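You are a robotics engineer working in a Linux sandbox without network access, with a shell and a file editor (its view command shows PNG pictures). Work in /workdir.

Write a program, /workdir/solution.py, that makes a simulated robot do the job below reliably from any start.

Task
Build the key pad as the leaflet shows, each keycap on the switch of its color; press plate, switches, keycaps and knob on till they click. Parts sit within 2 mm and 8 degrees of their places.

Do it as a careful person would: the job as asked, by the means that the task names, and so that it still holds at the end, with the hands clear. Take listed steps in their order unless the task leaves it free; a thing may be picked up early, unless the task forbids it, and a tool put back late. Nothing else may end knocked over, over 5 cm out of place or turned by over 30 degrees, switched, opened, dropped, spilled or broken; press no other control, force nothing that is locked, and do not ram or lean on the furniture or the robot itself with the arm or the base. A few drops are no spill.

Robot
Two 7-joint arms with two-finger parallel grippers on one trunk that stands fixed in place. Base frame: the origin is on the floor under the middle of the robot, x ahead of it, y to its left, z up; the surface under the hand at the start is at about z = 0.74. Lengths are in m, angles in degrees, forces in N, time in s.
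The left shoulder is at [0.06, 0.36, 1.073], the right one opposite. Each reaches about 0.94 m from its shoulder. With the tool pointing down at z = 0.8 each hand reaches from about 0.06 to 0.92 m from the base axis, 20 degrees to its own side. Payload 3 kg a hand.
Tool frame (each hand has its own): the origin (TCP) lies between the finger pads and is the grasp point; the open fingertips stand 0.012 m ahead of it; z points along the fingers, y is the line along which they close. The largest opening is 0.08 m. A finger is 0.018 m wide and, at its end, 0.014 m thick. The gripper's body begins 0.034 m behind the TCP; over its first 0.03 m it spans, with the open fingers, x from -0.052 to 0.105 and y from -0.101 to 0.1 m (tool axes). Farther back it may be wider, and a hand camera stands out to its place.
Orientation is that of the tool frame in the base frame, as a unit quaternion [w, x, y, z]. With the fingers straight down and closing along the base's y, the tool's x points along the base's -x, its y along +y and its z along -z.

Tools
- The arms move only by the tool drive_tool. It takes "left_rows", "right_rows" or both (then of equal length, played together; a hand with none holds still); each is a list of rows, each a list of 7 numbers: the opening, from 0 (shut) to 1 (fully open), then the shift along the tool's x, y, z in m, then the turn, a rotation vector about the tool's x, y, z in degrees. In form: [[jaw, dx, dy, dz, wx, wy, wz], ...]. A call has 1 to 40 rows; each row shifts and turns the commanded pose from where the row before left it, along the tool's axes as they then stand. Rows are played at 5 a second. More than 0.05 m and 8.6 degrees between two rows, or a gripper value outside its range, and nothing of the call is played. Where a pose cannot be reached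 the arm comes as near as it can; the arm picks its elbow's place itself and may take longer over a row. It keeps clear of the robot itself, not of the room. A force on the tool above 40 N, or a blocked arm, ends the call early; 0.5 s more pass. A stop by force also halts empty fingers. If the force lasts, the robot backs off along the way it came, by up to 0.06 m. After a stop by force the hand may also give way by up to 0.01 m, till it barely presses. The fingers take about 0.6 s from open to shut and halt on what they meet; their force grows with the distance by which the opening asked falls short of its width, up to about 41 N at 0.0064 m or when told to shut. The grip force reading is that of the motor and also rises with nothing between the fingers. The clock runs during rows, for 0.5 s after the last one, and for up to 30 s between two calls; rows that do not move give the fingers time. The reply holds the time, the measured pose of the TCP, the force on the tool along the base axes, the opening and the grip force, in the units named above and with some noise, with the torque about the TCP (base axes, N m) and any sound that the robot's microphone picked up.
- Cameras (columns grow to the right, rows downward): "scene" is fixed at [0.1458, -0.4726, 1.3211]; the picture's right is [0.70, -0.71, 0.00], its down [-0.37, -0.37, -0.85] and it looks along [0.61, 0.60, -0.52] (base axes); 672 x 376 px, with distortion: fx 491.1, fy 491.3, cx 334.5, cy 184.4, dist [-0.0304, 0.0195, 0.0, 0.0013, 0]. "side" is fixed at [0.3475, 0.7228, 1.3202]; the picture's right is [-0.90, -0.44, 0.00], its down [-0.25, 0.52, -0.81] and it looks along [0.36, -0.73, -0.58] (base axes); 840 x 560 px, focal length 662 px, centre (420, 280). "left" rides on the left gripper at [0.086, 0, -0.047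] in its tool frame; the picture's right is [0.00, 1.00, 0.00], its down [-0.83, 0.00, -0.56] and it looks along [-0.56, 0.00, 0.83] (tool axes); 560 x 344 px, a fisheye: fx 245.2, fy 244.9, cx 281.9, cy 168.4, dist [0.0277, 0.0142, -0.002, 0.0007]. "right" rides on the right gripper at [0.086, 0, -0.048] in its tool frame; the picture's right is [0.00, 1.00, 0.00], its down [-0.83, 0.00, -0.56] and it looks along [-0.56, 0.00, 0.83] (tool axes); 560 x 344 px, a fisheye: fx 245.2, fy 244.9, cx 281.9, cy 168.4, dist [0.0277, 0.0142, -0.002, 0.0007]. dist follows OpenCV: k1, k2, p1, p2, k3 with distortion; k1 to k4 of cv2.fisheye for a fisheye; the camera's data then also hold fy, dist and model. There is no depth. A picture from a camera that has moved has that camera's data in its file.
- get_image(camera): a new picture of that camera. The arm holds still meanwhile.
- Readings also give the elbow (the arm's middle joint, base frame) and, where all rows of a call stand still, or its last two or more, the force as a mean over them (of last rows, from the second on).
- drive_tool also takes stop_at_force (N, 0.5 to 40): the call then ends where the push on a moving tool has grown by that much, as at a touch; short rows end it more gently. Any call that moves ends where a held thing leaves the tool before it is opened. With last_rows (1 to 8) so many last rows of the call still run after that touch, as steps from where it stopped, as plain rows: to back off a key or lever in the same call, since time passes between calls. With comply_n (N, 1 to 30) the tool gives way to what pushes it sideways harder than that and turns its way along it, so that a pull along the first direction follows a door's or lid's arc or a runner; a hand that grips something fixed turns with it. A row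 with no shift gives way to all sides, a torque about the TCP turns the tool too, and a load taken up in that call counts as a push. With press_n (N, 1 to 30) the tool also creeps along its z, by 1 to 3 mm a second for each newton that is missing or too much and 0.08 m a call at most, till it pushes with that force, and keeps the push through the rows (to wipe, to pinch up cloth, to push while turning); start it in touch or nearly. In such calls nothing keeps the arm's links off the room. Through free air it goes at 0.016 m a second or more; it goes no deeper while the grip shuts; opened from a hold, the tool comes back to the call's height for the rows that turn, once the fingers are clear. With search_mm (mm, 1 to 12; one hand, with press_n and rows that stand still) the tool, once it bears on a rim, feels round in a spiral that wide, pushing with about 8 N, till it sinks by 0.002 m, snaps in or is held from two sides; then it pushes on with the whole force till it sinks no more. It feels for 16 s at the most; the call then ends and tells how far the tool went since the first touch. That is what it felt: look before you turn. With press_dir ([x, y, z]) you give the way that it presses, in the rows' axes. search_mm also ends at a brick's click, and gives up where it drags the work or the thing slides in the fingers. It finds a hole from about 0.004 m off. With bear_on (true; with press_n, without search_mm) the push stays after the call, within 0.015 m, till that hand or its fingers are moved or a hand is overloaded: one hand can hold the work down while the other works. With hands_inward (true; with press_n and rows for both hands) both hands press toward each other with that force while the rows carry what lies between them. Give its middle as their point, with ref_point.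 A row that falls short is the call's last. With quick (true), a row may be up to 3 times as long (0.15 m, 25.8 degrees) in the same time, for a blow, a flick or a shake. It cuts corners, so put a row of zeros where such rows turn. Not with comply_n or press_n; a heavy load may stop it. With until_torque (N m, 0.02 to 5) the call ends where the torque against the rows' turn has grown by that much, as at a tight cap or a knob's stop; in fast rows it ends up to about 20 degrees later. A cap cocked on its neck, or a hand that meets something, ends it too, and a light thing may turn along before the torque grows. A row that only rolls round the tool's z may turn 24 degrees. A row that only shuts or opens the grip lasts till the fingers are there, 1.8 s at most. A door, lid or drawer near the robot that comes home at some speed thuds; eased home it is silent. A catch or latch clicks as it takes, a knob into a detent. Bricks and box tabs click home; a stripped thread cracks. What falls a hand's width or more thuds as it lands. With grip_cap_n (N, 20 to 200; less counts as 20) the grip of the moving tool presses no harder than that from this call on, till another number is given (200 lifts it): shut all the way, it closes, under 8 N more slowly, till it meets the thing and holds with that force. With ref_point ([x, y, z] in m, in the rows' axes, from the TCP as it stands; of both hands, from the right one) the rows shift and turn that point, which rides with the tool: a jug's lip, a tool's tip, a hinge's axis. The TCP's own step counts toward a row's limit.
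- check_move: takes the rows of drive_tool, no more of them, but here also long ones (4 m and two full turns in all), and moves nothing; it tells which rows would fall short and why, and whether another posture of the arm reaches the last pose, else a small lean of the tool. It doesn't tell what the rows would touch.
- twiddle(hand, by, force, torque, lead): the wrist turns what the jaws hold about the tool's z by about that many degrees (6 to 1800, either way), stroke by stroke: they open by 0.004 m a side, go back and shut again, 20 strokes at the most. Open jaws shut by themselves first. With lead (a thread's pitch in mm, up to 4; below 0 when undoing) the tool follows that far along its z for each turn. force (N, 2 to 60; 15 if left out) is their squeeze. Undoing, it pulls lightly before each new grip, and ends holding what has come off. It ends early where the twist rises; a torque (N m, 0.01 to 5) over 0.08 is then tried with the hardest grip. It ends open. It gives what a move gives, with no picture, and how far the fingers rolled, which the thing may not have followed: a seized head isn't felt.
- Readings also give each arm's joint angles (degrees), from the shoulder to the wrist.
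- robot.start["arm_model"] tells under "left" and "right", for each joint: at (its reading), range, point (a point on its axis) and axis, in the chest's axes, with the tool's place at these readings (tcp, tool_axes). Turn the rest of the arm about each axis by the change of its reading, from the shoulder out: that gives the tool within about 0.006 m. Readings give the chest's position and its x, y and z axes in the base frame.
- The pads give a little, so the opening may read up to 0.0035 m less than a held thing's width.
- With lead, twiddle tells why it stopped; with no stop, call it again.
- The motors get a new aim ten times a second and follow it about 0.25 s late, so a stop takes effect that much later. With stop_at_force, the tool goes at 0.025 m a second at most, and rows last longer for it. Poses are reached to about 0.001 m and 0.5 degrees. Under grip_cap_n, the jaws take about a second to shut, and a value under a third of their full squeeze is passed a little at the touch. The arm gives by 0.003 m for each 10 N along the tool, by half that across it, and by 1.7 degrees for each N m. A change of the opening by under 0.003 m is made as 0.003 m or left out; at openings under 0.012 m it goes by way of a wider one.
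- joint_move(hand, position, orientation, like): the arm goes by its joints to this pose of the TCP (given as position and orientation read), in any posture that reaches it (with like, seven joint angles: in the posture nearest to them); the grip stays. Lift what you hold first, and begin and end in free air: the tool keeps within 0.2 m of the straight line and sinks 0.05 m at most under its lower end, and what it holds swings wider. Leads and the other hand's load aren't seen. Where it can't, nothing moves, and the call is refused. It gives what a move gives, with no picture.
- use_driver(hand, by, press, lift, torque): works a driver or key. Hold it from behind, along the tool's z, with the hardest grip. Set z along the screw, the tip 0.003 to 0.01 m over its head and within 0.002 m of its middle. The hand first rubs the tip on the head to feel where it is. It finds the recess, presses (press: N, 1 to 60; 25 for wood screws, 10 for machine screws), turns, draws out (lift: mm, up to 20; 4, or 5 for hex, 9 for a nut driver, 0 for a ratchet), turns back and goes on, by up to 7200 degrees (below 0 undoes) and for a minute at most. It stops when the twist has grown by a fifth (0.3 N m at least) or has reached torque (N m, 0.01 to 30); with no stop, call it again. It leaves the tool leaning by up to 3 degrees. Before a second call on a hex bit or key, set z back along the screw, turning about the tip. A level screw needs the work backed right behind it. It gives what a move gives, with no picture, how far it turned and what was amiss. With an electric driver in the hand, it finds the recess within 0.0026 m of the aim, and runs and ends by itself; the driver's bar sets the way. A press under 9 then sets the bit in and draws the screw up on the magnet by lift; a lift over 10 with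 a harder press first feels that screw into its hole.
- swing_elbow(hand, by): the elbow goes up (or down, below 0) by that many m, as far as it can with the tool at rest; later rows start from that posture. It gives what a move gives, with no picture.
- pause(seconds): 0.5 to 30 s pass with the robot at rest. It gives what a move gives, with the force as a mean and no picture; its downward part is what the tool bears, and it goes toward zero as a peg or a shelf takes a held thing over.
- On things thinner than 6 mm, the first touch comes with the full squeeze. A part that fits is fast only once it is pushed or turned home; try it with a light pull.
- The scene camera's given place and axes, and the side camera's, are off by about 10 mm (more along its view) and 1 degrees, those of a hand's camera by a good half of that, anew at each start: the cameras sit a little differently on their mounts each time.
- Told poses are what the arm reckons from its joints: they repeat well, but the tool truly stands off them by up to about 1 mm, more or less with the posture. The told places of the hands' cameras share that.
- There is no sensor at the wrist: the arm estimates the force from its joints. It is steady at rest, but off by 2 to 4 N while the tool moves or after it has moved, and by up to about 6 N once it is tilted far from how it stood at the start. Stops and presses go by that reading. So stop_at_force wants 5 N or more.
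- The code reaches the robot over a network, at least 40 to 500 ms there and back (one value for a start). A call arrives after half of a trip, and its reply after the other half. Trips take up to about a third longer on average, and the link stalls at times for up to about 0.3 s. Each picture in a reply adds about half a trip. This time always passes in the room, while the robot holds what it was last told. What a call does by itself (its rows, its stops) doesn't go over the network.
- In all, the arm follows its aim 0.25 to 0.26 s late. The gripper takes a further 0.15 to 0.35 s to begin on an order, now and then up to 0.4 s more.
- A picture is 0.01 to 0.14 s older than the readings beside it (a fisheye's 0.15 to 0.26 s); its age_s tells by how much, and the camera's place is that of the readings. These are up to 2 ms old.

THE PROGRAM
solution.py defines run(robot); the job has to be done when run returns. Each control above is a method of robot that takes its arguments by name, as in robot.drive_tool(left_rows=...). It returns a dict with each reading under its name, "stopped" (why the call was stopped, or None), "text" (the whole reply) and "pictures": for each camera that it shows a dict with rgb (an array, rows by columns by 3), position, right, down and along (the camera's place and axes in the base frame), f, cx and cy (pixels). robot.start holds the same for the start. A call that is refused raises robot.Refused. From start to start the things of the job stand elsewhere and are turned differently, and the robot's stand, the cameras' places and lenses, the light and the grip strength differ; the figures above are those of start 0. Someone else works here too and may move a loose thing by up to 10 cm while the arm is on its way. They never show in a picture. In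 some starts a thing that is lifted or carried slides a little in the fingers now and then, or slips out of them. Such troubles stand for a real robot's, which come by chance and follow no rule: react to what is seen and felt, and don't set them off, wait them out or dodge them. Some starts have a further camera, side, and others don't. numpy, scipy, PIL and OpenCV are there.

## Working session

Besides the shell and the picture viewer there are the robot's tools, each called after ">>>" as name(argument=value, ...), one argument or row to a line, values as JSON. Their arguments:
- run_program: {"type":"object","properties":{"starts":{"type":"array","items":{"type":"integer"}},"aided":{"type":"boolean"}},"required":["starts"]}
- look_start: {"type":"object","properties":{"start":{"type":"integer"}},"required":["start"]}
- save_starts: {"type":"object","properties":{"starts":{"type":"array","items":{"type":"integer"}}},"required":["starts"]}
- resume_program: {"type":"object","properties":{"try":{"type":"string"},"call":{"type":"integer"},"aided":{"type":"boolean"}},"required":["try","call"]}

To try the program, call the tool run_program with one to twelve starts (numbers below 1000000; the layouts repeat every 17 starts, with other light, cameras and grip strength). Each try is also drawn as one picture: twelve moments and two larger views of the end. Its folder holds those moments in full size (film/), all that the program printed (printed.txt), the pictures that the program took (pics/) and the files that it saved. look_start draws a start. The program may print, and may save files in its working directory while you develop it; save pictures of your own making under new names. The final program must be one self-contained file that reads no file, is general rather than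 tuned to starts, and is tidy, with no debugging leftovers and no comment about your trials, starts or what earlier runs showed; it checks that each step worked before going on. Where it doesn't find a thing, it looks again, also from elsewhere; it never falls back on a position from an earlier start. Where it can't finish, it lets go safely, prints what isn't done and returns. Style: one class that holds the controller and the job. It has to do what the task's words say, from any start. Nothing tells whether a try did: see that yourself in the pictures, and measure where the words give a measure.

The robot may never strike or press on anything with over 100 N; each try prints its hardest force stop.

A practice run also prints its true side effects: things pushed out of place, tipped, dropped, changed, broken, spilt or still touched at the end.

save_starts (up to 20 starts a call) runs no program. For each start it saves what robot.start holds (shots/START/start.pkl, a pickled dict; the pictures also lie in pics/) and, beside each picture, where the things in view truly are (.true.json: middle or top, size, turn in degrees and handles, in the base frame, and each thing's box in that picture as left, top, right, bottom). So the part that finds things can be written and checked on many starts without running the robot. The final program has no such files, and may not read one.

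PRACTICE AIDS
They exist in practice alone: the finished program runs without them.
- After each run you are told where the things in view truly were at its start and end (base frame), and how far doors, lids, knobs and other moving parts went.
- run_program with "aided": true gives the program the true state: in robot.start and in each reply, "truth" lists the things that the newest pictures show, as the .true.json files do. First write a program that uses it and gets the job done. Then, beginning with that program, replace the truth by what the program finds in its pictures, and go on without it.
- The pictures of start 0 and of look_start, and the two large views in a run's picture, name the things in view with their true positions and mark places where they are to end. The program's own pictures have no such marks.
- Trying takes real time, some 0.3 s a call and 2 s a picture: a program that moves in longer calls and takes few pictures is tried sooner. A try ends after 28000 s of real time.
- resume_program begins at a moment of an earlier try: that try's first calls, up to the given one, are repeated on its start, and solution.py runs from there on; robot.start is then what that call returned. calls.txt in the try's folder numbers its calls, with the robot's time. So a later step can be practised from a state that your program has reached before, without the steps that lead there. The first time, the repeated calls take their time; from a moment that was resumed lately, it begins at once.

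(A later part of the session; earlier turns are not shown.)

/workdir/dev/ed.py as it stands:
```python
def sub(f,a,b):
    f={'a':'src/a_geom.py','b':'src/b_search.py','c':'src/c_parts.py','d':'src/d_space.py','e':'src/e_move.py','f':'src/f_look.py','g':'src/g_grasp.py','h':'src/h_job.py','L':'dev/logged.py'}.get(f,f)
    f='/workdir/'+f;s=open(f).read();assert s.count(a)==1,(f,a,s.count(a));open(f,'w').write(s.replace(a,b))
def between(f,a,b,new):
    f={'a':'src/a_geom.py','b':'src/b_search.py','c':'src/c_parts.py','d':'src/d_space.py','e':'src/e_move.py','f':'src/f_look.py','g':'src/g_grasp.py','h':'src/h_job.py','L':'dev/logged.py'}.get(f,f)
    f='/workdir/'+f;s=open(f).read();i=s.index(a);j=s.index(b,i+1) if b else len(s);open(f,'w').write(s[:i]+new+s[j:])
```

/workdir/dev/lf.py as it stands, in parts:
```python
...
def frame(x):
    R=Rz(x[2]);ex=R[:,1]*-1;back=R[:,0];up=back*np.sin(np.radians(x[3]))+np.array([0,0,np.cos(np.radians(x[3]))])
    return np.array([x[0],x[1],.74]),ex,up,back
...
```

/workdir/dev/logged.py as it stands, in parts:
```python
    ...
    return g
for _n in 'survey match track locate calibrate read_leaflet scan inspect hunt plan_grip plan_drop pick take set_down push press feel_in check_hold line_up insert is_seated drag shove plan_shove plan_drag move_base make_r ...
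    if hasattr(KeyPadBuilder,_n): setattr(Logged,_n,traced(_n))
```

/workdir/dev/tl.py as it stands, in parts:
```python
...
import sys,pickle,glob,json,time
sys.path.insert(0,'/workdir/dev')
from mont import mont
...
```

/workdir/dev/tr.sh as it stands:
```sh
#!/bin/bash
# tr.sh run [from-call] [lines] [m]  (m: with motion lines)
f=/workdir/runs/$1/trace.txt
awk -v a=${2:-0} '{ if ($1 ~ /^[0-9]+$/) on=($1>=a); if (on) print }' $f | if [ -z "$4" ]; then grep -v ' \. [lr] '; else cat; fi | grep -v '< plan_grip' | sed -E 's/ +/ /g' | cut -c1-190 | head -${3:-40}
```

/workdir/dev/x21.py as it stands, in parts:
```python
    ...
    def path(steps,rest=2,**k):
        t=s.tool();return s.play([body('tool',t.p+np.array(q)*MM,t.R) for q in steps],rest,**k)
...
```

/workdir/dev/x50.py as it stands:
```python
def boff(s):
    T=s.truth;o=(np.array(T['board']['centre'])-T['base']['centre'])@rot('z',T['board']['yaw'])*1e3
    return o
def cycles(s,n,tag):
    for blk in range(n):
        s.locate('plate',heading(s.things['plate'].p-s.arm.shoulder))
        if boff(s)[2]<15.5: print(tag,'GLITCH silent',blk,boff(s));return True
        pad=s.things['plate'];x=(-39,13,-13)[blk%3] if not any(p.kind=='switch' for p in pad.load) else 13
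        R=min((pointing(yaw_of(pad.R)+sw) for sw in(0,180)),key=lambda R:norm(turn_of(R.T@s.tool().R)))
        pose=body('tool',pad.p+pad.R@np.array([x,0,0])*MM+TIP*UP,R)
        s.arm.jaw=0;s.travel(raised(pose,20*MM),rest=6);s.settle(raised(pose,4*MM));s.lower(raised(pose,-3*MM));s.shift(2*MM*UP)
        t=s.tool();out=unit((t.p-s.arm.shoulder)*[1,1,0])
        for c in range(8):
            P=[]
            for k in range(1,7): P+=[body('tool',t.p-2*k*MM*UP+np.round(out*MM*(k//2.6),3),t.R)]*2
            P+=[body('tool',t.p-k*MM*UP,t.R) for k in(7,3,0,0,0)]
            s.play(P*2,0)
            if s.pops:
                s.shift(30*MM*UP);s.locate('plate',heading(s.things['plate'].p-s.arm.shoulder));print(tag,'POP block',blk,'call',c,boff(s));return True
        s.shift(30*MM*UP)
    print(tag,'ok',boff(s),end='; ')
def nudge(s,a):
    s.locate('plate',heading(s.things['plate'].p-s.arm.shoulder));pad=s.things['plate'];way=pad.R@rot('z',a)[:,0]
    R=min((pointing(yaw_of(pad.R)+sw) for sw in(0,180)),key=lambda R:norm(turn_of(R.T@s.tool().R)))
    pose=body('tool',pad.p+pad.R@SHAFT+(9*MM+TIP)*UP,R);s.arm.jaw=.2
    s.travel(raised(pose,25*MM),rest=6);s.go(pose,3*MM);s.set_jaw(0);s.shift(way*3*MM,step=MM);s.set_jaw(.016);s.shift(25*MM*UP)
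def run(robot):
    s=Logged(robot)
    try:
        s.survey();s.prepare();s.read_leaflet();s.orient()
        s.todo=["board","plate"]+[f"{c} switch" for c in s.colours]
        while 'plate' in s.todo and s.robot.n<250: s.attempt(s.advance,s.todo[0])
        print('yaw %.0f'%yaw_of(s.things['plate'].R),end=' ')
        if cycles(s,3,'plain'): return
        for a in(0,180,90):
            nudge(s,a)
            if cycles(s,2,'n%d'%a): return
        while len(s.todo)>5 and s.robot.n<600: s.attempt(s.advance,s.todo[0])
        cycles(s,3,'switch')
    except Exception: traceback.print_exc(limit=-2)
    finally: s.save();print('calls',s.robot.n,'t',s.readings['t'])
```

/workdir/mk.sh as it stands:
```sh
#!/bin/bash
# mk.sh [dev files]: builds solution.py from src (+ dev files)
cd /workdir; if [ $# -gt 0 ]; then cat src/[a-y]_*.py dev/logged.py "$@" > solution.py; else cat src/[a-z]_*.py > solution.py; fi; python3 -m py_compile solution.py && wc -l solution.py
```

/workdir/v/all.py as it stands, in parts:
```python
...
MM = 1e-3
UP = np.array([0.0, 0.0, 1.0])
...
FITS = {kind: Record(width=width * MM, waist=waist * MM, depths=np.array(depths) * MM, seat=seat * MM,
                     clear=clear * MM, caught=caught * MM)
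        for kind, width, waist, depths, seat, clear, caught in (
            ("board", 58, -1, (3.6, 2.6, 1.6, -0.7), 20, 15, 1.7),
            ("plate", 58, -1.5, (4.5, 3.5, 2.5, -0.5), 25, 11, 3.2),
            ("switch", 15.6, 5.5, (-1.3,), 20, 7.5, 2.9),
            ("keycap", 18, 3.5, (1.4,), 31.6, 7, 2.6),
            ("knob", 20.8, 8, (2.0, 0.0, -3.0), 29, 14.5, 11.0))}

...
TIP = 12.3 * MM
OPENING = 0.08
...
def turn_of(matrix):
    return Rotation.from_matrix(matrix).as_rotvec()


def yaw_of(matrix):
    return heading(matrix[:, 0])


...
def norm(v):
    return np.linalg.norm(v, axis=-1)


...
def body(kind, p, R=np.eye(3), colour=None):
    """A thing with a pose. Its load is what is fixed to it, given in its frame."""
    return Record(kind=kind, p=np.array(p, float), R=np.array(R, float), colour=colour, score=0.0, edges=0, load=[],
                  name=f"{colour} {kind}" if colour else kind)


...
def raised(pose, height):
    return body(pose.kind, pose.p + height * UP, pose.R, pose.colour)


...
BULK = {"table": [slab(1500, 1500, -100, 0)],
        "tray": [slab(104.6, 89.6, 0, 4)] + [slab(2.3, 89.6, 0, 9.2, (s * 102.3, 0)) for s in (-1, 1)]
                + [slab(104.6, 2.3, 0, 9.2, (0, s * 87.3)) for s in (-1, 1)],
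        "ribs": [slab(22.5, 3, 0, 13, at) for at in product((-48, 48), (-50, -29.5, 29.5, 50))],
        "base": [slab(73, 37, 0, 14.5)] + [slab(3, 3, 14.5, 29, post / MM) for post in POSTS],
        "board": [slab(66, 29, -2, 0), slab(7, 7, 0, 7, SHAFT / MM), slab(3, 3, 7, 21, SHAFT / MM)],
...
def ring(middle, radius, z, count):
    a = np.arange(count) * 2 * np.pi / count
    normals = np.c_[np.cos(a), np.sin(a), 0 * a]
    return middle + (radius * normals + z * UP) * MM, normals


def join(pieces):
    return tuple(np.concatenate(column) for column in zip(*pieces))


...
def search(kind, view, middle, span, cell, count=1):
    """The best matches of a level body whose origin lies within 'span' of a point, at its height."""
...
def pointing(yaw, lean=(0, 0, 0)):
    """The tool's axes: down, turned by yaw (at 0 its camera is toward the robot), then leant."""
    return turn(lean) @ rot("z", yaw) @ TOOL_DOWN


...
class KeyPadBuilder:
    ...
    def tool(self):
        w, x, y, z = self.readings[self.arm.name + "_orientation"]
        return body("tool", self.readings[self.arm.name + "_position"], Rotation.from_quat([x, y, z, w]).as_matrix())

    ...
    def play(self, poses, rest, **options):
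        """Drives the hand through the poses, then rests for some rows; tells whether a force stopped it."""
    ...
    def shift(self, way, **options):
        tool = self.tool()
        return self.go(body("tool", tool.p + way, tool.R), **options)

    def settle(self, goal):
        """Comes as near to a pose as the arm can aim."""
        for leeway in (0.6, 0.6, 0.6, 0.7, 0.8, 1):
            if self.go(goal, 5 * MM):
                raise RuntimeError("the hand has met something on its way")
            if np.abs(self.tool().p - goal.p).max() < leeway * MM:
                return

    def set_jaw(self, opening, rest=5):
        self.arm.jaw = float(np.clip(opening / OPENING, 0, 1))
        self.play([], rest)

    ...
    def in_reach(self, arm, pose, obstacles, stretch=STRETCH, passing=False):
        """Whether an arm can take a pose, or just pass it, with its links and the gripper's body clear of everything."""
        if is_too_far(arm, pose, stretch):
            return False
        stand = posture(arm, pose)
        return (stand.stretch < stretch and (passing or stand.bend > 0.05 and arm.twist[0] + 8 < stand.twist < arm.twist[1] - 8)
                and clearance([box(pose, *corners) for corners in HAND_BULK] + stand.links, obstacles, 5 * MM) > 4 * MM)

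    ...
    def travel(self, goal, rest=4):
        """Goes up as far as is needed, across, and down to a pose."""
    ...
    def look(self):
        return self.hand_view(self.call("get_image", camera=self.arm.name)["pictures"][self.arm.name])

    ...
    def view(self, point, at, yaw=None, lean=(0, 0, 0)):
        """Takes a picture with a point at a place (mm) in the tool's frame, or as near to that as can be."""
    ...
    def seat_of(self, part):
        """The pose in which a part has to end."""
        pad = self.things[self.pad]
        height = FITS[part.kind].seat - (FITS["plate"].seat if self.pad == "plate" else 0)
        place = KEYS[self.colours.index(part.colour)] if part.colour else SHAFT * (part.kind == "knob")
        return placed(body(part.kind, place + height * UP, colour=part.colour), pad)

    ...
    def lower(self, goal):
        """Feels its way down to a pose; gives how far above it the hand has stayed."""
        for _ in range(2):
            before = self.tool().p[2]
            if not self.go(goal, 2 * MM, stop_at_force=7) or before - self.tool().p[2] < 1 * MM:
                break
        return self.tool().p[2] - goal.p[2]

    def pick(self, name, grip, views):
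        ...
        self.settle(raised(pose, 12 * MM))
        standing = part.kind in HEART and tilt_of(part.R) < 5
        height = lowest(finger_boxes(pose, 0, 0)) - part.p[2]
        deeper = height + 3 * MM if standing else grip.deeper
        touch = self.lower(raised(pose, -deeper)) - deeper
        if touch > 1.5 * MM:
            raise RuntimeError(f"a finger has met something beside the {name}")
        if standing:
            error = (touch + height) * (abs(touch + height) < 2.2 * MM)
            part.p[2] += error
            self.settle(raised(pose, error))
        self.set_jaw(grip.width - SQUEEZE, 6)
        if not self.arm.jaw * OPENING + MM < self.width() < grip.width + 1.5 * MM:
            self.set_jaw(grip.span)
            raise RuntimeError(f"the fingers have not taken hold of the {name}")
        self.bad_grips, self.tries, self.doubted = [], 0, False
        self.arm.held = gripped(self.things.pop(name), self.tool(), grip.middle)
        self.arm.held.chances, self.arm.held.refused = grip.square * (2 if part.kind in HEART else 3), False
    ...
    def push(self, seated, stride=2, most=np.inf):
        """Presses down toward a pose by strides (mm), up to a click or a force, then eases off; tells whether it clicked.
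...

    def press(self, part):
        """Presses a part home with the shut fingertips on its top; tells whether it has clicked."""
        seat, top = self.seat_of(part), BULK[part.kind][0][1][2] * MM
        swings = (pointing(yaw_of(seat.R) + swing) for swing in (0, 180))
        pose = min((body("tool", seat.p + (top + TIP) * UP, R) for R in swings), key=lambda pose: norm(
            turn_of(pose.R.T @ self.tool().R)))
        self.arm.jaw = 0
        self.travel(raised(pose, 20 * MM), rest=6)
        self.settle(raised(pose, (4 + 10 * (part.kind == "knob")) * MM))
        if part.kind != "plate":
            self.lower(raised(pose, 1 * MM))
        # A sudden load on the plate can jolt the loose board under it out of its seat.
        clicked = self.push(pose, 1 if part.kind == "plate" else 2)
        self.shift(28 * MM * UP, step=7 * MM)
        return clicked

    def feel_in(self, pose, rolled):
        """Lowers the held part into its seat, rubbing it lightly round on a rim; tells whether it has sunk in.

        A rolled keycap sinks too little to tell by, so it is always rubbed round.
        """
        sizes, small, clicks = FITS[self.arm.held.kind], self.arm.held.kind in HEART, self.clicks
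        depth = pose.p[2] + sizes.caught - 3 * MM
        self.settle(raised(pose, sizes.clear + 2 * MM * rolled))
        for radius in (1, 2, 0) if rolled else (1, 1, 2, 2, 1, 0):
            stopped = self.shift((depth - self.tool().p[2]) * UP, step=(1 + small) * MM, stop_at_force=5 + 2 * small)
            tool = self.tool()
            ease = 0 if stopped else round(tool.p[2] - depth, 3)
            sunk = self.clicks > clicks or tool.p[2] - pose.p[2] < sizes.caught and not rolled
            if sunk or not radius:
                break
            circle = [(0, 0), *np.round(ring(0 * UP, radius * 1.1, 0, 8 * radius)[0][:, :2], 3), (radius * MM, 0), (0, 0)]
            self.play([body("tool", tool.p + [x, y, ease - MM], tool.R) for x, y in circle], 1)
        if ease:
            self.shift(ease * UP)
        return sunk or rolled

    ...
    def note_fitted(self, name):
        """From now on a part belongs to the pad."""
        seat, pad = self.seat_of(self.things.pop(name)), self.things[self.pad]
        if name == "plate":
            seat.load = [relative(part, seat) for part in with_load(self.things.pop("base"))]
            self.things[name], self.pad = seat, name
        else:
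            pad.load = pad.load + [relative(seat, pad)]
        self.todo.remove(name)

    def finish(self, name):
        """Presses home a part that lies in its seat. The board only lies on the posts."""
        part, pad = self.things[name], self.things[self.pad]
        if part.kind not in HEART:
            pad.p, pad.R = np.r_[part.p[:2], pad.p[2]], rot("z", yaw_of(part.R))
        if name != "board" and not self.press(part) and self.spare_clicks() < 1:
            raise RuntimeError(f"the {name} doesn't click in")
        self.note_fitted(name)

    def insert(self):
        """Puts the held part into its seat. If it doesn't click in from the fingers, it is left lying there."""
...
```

```bash
cd /workdir; grep -n 'stopped' runs/069_start26/trace.txt | grep passed | cut -c1-200; dev/tr.sh 069_start26 300 30 m | cut -c1-140 | grep -v '[<>]';  dev/tr.sh 069_start2 275 30 m | cut -c1-140 | grep -v '[<>]'
```

```text
387: 316   49   927 . r 34 [ 730.8 -208.6  777.5] F [-0.9  0.6 -1.1] w0.0  stopped in row 27 (right hand): the force on the tool passed
 300 47 883 . r 34 [ 726.4 -257.8 778.6] F [0.3 1. 0.1] w0.0 
 301 47 891 . r 34 [ 726.7 -257.9 778.6] F [ 1.5 1.3 -1.9] w0.0 
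 302 47 898 . r 34 [ 726.7 -257.7 778.6] F [ 1.8 1.2 -0.8] w0.0 
 303 47 900 . r 4 [ 726.6 -257.5 808.9] F [ 1. 0.6 -2.4] w0.0 
 304 47 904 . r 14 [ 743.1 -251.7 878.2] F [ 1.7 -0. -1.3] w0.0 
 305 47 905 . r 2 [ 742.8 -251.7 849. ] F [ 1.3 0.8 -2.9] w0.0 
 307 48 908 . r 4 [ 730.7 -182.6 848.6] F [ 1.1 0.4 -1.9] w0.0 
 309 49 911 . r 14 [ 728.3 -205.9 825.7] F [ 1.2 0.9 -2. ] w0.0 
 310 49 913 . r 2 [ 727.1 -206.1 795.8] F [ 1.2 0.8 -1.6] w0.0 
 311 49 915 . r 4 [ 728.8 -206.1 779.8] F [ 1.2 1.2 -0.4] w0.0 
 312 49 916 . r 1 [ 727.8 -205.8 779.8] F [ 1.4 -0.7 -0.2] w0.0 
 313 49 918 . r 4 [ 727.9 -205.6 777.4] F [ 0.9 1.7 -0.6] w0.0 stopped in row 5 (right hand): the force on the tool changed
 314 49 920 . r 3 [ 727.8 -205.8 777.4] F [-4. 2.5 7.5] w0.0 stopped in row 5 (right hand): the force on the tool changed
 315 49 921 . r 1 [ 727.6 -205.9 778.6] F [ 1.4 1.3 -1.3] w0.0 
 316 49 927 . r 34 [ 730.8 -208.6 777.5] F [-0.9 0.6 -1.1] w0.0 stopped in row 27 (right hand): the force on the tool passed
 317 49 934 . r 34 [ 728.4 -205.9 776.9] F [ 0.9 0.1 -0.7] w0.0 
 318 49 942 . r 34 [ 727.9 -206. 779.4] F [ 0.5 0.7 -0.6] w0.0 
 319 49 949 . r 34 [ 727.7 -205.9 778.5] F [ 0.4 -0.4 -0.3] w0.0 
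 320 49 957 . r 34 [ 727.6 -205.9 778.5] F [ 2.1 0.8 -2.2] w0.0 
 321 49 964 . r 34 [ 727.6 -205.9 778.5] F [ 1.2 -0.6 -1.4] w0.0 
 322 49 971 . r 34 [ 727.4 -205.7 778.7] F [ 1.3 -0.3 -1.5] w0.0 
 323 49 979 . r 34 [ 727.4 -205.7 778.4] F [ 0. 0.6 -0.4] w0.0 
 324 49 981 . r 4 [ 727.2 -206.1 808.6] F [ 1.6 0.9 -2.8] w0.0 
 325 49 984 . r 11 [730.5 -49.7 900. ] F [ 0.8 -0. -2.1] w0.0 
 326 49 985 . r 2 [730.9 -50. 870.2] F [ 1.7 0.9 -0.9] w0.0 
 275 48 848 . l 3 [718.9 97. 810.4] F [-0.6 -0.7 0.7] w15.7 
 276 48 850 . l 3 [672.6 80.6 849.5] F [ 0.3 -0.8 0.4] w15.7 
 278 49 853 . l 4 [699.9 146.1 849.8] F [-0.4 -2.8 0.3] w15.7 
 280 50 856 . l 4 [643.4 136.3 797.4] F [-0. -1.3 0.8] w0.0 
 281 50 858 . l 4 [643.5 136.3 781.2] F [1. 0.6 2.5] w0.0 
 282 50 860 . l 4 [643.4 136.2 776.9] F [-0.6 -0.9 2.3] w0.0 stopped in row 5 (left hand): the force on the tool changed 
 283 50 862 . l 2 [643.8 136.3 776.8] F [1.9 0. 3. ] w0.0 stopped in row 3 (left hand): the force on the tool changed 
 284 50 863 . l 1 [644.6 135.9 778.3] F [0.6 0.4 0.9] w0.0 
 285 50 871 . l 34 [644.3 136. 779. ] F [ 0.8 -0.3 -0. ] w0.0 
 286 50 878 . l 34 [644.6 135.7 777.7] F [ 0.2 -0.2 1.6] w0.0 
 287 50 886 . l 34 [645. 135.7 779. ] F [-0.4 -0.5 0.6] w0.0 
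 288 50 894 . l 34 [645.2 135.6 777.7] F [ 0.3 -0.2 1. ] w0.0 
 289 50 901 . l 34 [644.4 135.9 778.2] F [0.1 0.8 0.7] w0.0 
 290 50 909 . l 34 [644.6 136.1 778.8] F [-0.3 -2. 1.6] w0.0 
 291 50 917 . l 34 [644.9 135.9 777.8] F [-1. -0.9 1.2] w0.0 
 292 50 924 . l 34 [644.9 135.8 778.2] F [-1.3 -0.7 1.1] w0.0 
 293 50 926 . l 4 [644.1 135.9 808.7] F [ 1. -0.6 -1.4] w0.0 
 294 50 929 . l 4 [673.8 80.5 849.5] F [-1. -0.6 -0.5] w0.0 
 296 51 932 . l 4 [702.4 144.4 849.5] F [-0.1 -0.1 -1.2] w0.0 
```

```bash
cd /workdir; cat > dev/t_rub.py <<'E'
import re,sys,numpy as np
def vec(s): return np.array([float(x) for x in re.search(r'\[([-0-9. ]+)\]',s).group(1).split()])
for run in sys.argv[1:]:
    L=open(f'/workdir/runs/{run}/trace.txt').read().splitlines();out=[];bias=None;name=None
    for i,l in enumerate(L):
        if '< check_hold' in l: name=re.search(r'<([a-z ]+) \[',l).group(1)
        if '> press [<plate' in l:
            j=next(k for k in range(i,len(L)) if '> push' in L[k]);p=vec(L[j].split('<tool')[1]);k=next(k for k in range(j,len(L)) if '< push' in L[k])
            bias=vec(L[k-1])[2]-p[2]
        if '> feel_in' in l:
            p=vec(l.split('<tool')[1]);k=next(k for k in range(i+1,len(L)) if 'feel_in' in L[k])
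            M=[x for x in L[i+1:k] if ' . ' in x];rubs=[n for n,x in enumerate(M) if re.search(r'\. [lr] (11|19) ',x)]
            first=vec(M[rubs[0]-1] if rubs else M[-1])[2]-p[2]
            out.append('%s%s %d %.1f/%.1f'%(name.split()[-1][:2].replace('ke','c'),'R' if l.rstrip().endswith('True]') else '',len(rubs),first,vec(M[-1])[2]-p[2]))
    print(run,'bias %.1f'%(bias or 0),' | '.join(out))
E
python3 dev/t_rub.py 061_start{13,19,25,27} 067_start{18,22,29,33,34}
```

```text
061_start13 bias 1.1 bo 0 0.5/0.5 | pl 2 10.7/2.9 | sw 3 2.9/2.8 | sw 0 2.4/2.4 | sw 0 2.5/2.5 | sw 0 2.1/2.1 | sw 1 4.7/2.3 | sw 0 2.0/2.0 | c 0 2.3/2.3 | c 0 2.3/2.3 | c 0 2.3/2.3 | c 0 2.2/2.2 | c 0 2.2/2.2 | cR 2 4.3/4.1 | kn 0 8.4/8.4
061_start19 bias 0.5 bo 0 0.4/0.4 | pl 1 6.1/1.8 | sw 1 3.3/1.6 | sw 0 1.8/1.8 | sw 1 4.6/1.6 | sw 0 1.1/1.1 | sw 0 1.7/1.7 | sw 0 2.7/2.7 | c 0 1.6/1.6 | c 0 1.3/1.3 | c 0 2.1/2.1 | c 0 2.1/2.1 | c 1 2.7/1.9 | cR 2 3.7/3.5 | kn 0 9.8/9.8
061_start25 bias 1.3 bo 0 0.7/0.7 | pl 0 1.7/1.7 | sw 0 2.7/2.7 | sw 0 1.3/1.3 | sw 1 4.6/0.9 | sw 1 5.7/2.4 | sw 1 3.9/2.2 | sw 0 2.5/2.5 | c 1 2.9/2.6 | c 0 2.5/2.5 | c 2 2.7/2.6 | c 5 2.6/2.6 | c 0 2.3/2.3 | cR 2 4.4/4.3 | kn 0 7.6/7.6
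061_start27 bias 0.7 bo 0 -0.4/-0.4 | pl 0 1.4/1.4 | sw 1 4.3/2.2 | sw 0 2.4/2.4 | sw 1 5.9/2.4 | sw 1 4.3/3.5 | sw 1 4.4/2.5 | sw 1 4.4/3.4 | c 0 1.7/1.7 | c 0 2.4/2.4 | c 1 3.3/2.7 | c 0 2.3/2.3 | c 1 2.8/2.4 | cR 2 4.0/3.6 | kn 1 11.3/6.3
067_start18 bias 0.9 bo 0 -0.0/-0.0 | pl 1 10.7/1.2 | sw 0 1.2/1.2 | sw 0 2.6/2.6 | sw 0 2.1/2.1 | sw 0 2.5/2.5 | sw 5 3.4/3.3 | sw 0 2.2/2.2 | c 0 13.3/13.3 | c 0 2.2/2.2 | c 0 2.6/2.6 | c 4 2.9/2.7 | c 0 2.8/2.8 | cR 2 4.2/4.0 | kn 0 7.7/7.7
067_start22 bias 1.2 bo 0 0.7/0.7 | pl 1 5.4/1.7 | sw 0 0.2/0.2 | sw 3 3.0/-0.3 | sw 0 2.8/2.8 | sw 0 1.2/1.2 | sw 0 0.2/0.2 | sw 0 2.1/2.1 | sw 0 2.7/2.7 | sw 0 2.7/2.7 | c 0 2.5/2.5 | c 5 2.8/2.8 | c 5 2.9/2.9 | c 5 3.1/3.2 | c 5 3.3/2.9 | cR 2 4.2/2.9 | kn 0 8.0/8.0
067_start29 bias 1.0 bo 1 3.9/0.2 | pl 0 2.0/2.0 | sw 0 2.3/2.3 | sw 0 2.1/2.1 | sw 0 2.4/2.4 | sw 0 2.6/2.6 | sw 0 2.8/2.8 | sw 0 2.7/2.7 | c 0 2.6/2.6 | c 0 2.3/2.3 | c 0 2.0/2.0 | c 0 2.1/2.1 | c 2 3.2/2.5 | cR 2 4.4/4.5 | kn 1 11.6/7.9
067_start33 bias 1.1 bo 0 1.0/1.0 | pl 4 10.4/3.0 | sw 3 6.2/2.9 | sw 1 4.2/2.4 | sw 0 2.3/2.3 | sw 0 2.3/2.3 | sw 0 1.3/1.3 | sw 0 2.4/2.4 | c 0 2.6/2.6 | c 1 2.8/2.1 | c 1 2.9/2.1 | c 0 2.5/2.5 | c 1 3.5/2.7 | cR 2 4.3/4.2 | kn 5 12.8/12.6 | kn 3 12.1/10.4
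067_start34 bias -0.0 bo 0 0.7/0.7 | pl 1 10.7/1.8 | sw 0 1.6/1.6 | sw 1 4.4/1.1 | sw 0 1.2/1.2 | sw 0 1.2/1.2 | sw 0 1.7/1.7 | sw 0 1.1/1.1 | c 0 2.0/2.0 | c 0 1.0/1.0 | c 0 1.6/1.6 | c 0 1.0/1.0 | c 0 2.1/2.1 | cR 2 2.7/3.1 | kn 0 8.2/8.2
```

```bash
cd /workdir; n=$(grep -n 'feel_in' runs/067_start18/trace.txt | sed -n 17p | cut -d: -f1); sed -n "$((n-14)),$((n+22))p" runs/067_start18/trace.txt | sed -E 's/ +/ /g' | cut -c1-190; cat runs/067_start18/printed.txt
```

```text
 528 91 1068 . r 1 [706.3 49.3 756.3] F [1.4 1.9 3.8] w25.8 
 529 91 1069 . r 1 [705.3 48.7 757.1] F [0.2 0.4 1.1] w25.7 
 530 91 1071 . r 1 [706.9 49.9 758.6] F [ 0.5 -0.4 1.4] w25.7 
 531 91 1073 . r 0 [706.9 49.9 758.7] F [ 0.5 -0.4 1.4] w17.3 
 532 91 1075 . r 5 [706.6 49.6 783.3] F [-0.4 -0.6 0.4] w17.3 
 533 91 1076 . r 0 [706.6 49.6 783.3] F [-0.3 -0.6 0.3] w16.8 
 533 91 1076 < pick None <red keycap [ 0.34 -0. 14.7 ] y-90.0 t179.9 s0.00> (0.1s)
 533 91 1076 > insert []
 533 91 1076 > line_up []
 534 91 1082 . r 23 [701.2 -59. 850.6] F [0.6 0.3 0.8] w16.8 
 535 91 1084 . r 4 [700.4 -58.8 820.5] F [0.8 1. 1.4] w16.8 
 536 92 1084 < check_hold [<red keycap [-2.95 -0.77 17.67] y-90.7 t178.7 s0.00>, 0.6486] <red keycap [ 0.34 -0. 14.7 ] y-90.0 t179.9 s0.00> true [ 0.42 -0.25 14.5 ] t0 (0.1s)
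 536 92 1084 < track plate True <plate [736.02 -80.6 763.76] y-10.7 t0.2 s0.94> (0.1s)
 536 92 1084 < line_up <tool [700.81 -58.73 785.14] y169.3 t179.8 s0.00> (0.2s)
 536 92 1084 > feel_in [<tool [700.81 -58.73 785.14] y169.3 t179.8 s0.00>, False]
 537 92 1085 . r 6 [700.7 -57.9 798.4] F [-0.1 0.5 2.1] w4.4 stopped in row 5 (right hand): the held thing left the tool;
 537 92 1085 ! feel_in RuntimeError('the red keycap has slipped out of the fingers')
 537 92 1085 ! insert RuntimeError('the red keycap has slipped out of the fingers')
 537 92 1085 > recover []
 537 92 1085 > take [red keycap]
 537 92 1085 < plan_grip red keycap None (1.1s)
 537 92 1085 > inspect [red keycap, 25.27]
 538 92 1089 . r 6 [764.6 -77.5 808. ] F [ 0.6 -0.5 1.5] w36.0 
 540 93 1091 . r 4 [706.2 -10.5 798. ] F [ 1. -0.2 1. ] w36.0 
 541 94 1091 < track left tray True <tray [709.65 95.73 739.1 ] y-179.9 t0.0 s1.00> (0.0s)
 541 94 1091 < scan 
 <red keycap [700.74 -58.33 771.83] y79.1 t0.0 s0.82> true [0.26 0.33 1.17] t0
 <purple keycap [729.37 -5.61 739.29] y-2.9 t0.0 s0.82> true [0.63 0.61 0.71] t0 (8.8s)
 541 94 1091 > inspect [red keycap, 25.27]
 542 94 1102 . r 4 [765. -78.2 826.8] F [0.8 0.4 1.9] w36.0 
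 544 95 1104 . r 4 [706.4 -11.3 826.6] F [0.8 0.4 1. ] w36.0 
 545 96 1104 < track left tray True <tray [709.55 95.1 739.04] y-179.9 t0.1 s1.00> (0.0s)
 545 96 1104 < scan 
 <red keycap [700.73 -58.18 771.52] y79.4 t0.0 s0.92> true [0.27 0.18 1.48] t0
 <purple keycap [729.32 -5.53 739.05] y-92.5 t0.0 s0.83> true [0.68 0.53 0.95] t0 (7.3s)
 545 96 1104 < inspect (7.4s)
 545 96 1104 < inspect (16.2s)
225 yellow switch has slipped out of the fingers.
537 red keycap has slipped out of the fingers.
The key pad is built.
calls 941 pictures 145 t 1864.4 todo []
```

```bash
cd /workdir; cp -r src v/src_c13a; cat > v/e1.py <<'E'
import sys;sys.path.insert(0,'/workdir/dev')
from ed import *
sub('g','''            error = (touch + height) * (abs(touch + height) < 2.2 * MM)
''','''            error = (touch + height) * (-2.2 * MM < touch + height < 3.6 * MM)
''')
between('g','    def press(self, part):','    def feel_in(','''    def pose_at(self, seat, place):
        """The upright pose that closes across the pad and has the fingertips at a place (mm) in a seat's frame."""
        point, obstacles = seat.p + seat.R @ place * MM + TIP * UP, self.obstacles()
        return min((body("tool", point, pointing(yaw_of(seat.R) + swing)) for swing in (0, 180)), key=lambda pose: (
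            not self.in_reach(self.arm, pose, obstacles), norm(turn_of(pose.R.T @ self.tool().R))))

    def square_up(self):
        """Pinches the long edges of plate and board together at both ends, which centres the loose board.

        A board that bears against the side of its posts can jump out of its seat when the pad is pressed.
        """
        seat, width = self.seat_of(body("plate", 0 * UP)), FITS["plate"].width
        self.arm.jaw = (width + 12 * MM) / OPENING
        for pose in sorted((self.pose_at(seat, (x, 0, -8)) for x in (-44, 46)), key=lambda pose: norm(pose.p - self.tool().p)):
            self.travel(raised(pose, 22 * MM), rest=5)
            if self.lower(pose) < 1.5 * MM:
                self.set_jaw(width - 3 * MM)
                self.set_jaw(width + 12 * MM)
            self.shift(22 * MM * UP, step=7 * MM)

    def correct_height(self, error):
        """A touch has shown that everything lies higher than the hand's camera makes out."""
        self.arm.mount[:3] -= error * self.arm.view.tool.R[:, 2] @ self.arm.view.told_R
        self.arm.level += error
        for thing in self.things.values():
            thing.p = thing.p + error * UP

    def press(self, part):
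        """Presses a part home with the shut fingertips on its top; tells whether it has clicked."""
        pose = self.pose_at(self.seat_of(part), (0, 0, BULK[part.kind][0][1][2]))
        self.arm.jaw = 0
        self.travel(raised(pose, 20 * MM), rest=6)
        self.settle(raised(pose, (4 + 10 * (part.kind == "knob")) * MM))
        if part.kind != "plate":
            self.lower(raised(pose, 1 * MM))
        # A sudden load on the plate can jolt the loose board under it out of its seat.
        clicked = self.push(pose, 1 if part.kind == "plate" else 2)
        if clicked and part.kind == "plate":
            self.correct_height(np.clip(self.tool().p[2] - pose.p[2], -2 * MM, 2 * MM))
        self.shift(28 * MM * UP, step=7 * MM)
        return clicked

''')
sub('g','''        if name != "board" and not self.press(part)''','''        if name == "plate":
            self.square_up()
        if name != "board" and not self.press(part)''')
sub('a','20, 7.5, 2.9)','20, 7.5, 2.4)');sub('a','29, 14.5, 11.0)','29, 14.5, 10.2)')
sub('L',"finish recover review","finish recover review square_up correct_height")
E
python3 v/e1.py
python3 - <<'E'
s=open('/workdir/dev/x50.py').read()
i=s.index("        print('yaw");j=s.index("    except Exception")
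s=s[:i]+'''        print('yaw %.0f'%yaw_of(s.things['plate'].R),'z %.1f'%(s.things['plate'].p[2]*1e3),boff(s)[:2].round(1))
        for k in range(14):
            nudge(s,(90,270)[k%2])
            if k<7: s.square_up()
            if cycles(s,1,k): return
'''+s[j:]
s=s.replace("x=(-39,13,-13)[blk%3]","x=(-39,13,-13)[tag%3]").replace("        s.shift(30*MM*UP)\n    print(tag,'ok',boff(s),end='; ')","""        if tag<7:
            s.lower(raised(pose,-3*MM));t=s.tool()
            for r in(1,2):
                s.play([body('tool',t.p+[x,y,-MM],t.R) for x,y in[(0,0),*np.round(ring(0*UP,r*1.1,0,8*r)[0][:,:2],3),(r*MM,0),(0,0)]]+[t],1)
        s.shift(30*MM*UP);a=boff(s)[1];s.look()
        if boff(s)[2]<15.5: print(tag,'GLITCH',boff(s));return True
    print('%d:%.1f/%.1f'%(tag,a,boff(s)[1]),end=' ')""").replace("if boff(s)[2]<15.5: print(tag,'GLITCH silent',blk","if boff(s)[2]<15.5: print(tag,'GLITCH before',blk")
open('/workdir/dev/x51.py','w').write(s)
E
./mk.sh dev/x51.py; cat dev/x51.py | sed -n 1,32p
```

```text
2029 solution.py
def boff(s):
    T=s.truth;o=(np.array(T['board']['centre'])-T['base']['centre'])@rot('z',T['board']['yaw'])*1e3
    return o
def cycles(s,n,tag):
    for blk in range(n):
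        s.locate('plate',heading(s.things['plate'].p-s.arm.shoulder))
        if boff(s)[2]<15.5: print(tag,'GLITCH before',blk,boff(s));return True
        pad=s.things['plate'];x=(-39,13,-13)[tag%3] if not any(p.kind=='switch' for p in pad.load) else 13
        R=min((pointing(yaw_of(pad.R)+sw) for sw in(0,180)),key=lambda R:norm(turn_of(R.T@s.tool().R)))
        pose=body('tool',pad.p+pad.R@np.array([x,0,0])*MM+TIP*UP,R)
        s.arm.jaw=0;s.travel(raised(pose,20*MM),rest=6);s.settle(raised(pose,4*MM));s.lower(raised(pose,-3*MM));s.shift(2*MM*UP)
        t=s.tool();out=unit((t.p-s.arm.shoulder)*[1,1,0])
        for c in range(8):
            P=[]
            for k in range(1,7): P+=[body('tool',t.p-2*k*MM*UP+np.round(out*MM*(k//2.6),3),t.R)]*2
            P+=[body('tool',t.p-k*MM*UP,t.R) for k in(7,3,0,0,0)]
            s.play(P*2,0)
            if s.pops:
                s.shift(30*MM*UP);s.locate('plate',heading(s.things['plate'].p-s.arm.shoulder));print(tag,'POP block',blk,'call',c,boff(s));return True
        if tag<7:
            s.lower(raised(pose,-3*MM));t=s.tool()
            for r in(1,2):
                s.play([body('tool',t.p+[x,y,-MM],t.R) for x,y in[(0,0),*np.round(ring(0*UP,r*1.1,0,8*r)[0][:,:2],3),(r*MM,0),(0,0)]]+[t],1)
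        s.shift(30*MM*UP);a=boff(s)[1];s.look()
        if boff(s)[2]<15.5: print(tag,'GLITCH',boff(s));return True
    print('%d:%.1f/%.1f'%(tag,a,boff(s)[1]),end=' ')
def nudge(s,a):
    s.locate('plate',heading(s.things['plate'].p-s.arm.shoulder));pad=s.things['plate'];way=pad.R@rot('z',a)[:,0]
    R=min((pointing(yaw_of(pad.R)+sw) for sw in(0,180)),key=lambda R:norm(turn_of(R.T@s.tool().R)))
    pose=body('tool',pad.p+pad.R@SHAFT+(9*MM+TIP)*UP,R);s.arm.jaw=.2
    s.travel(raised(pose,25*MM),rest=6);s.go(pose,3*MM);s.set_jaw(0);s.shift(way*3*MM,step=MM);s.set_jaw(.016);s.shift(25*MM*UP)
def run(robot):
```

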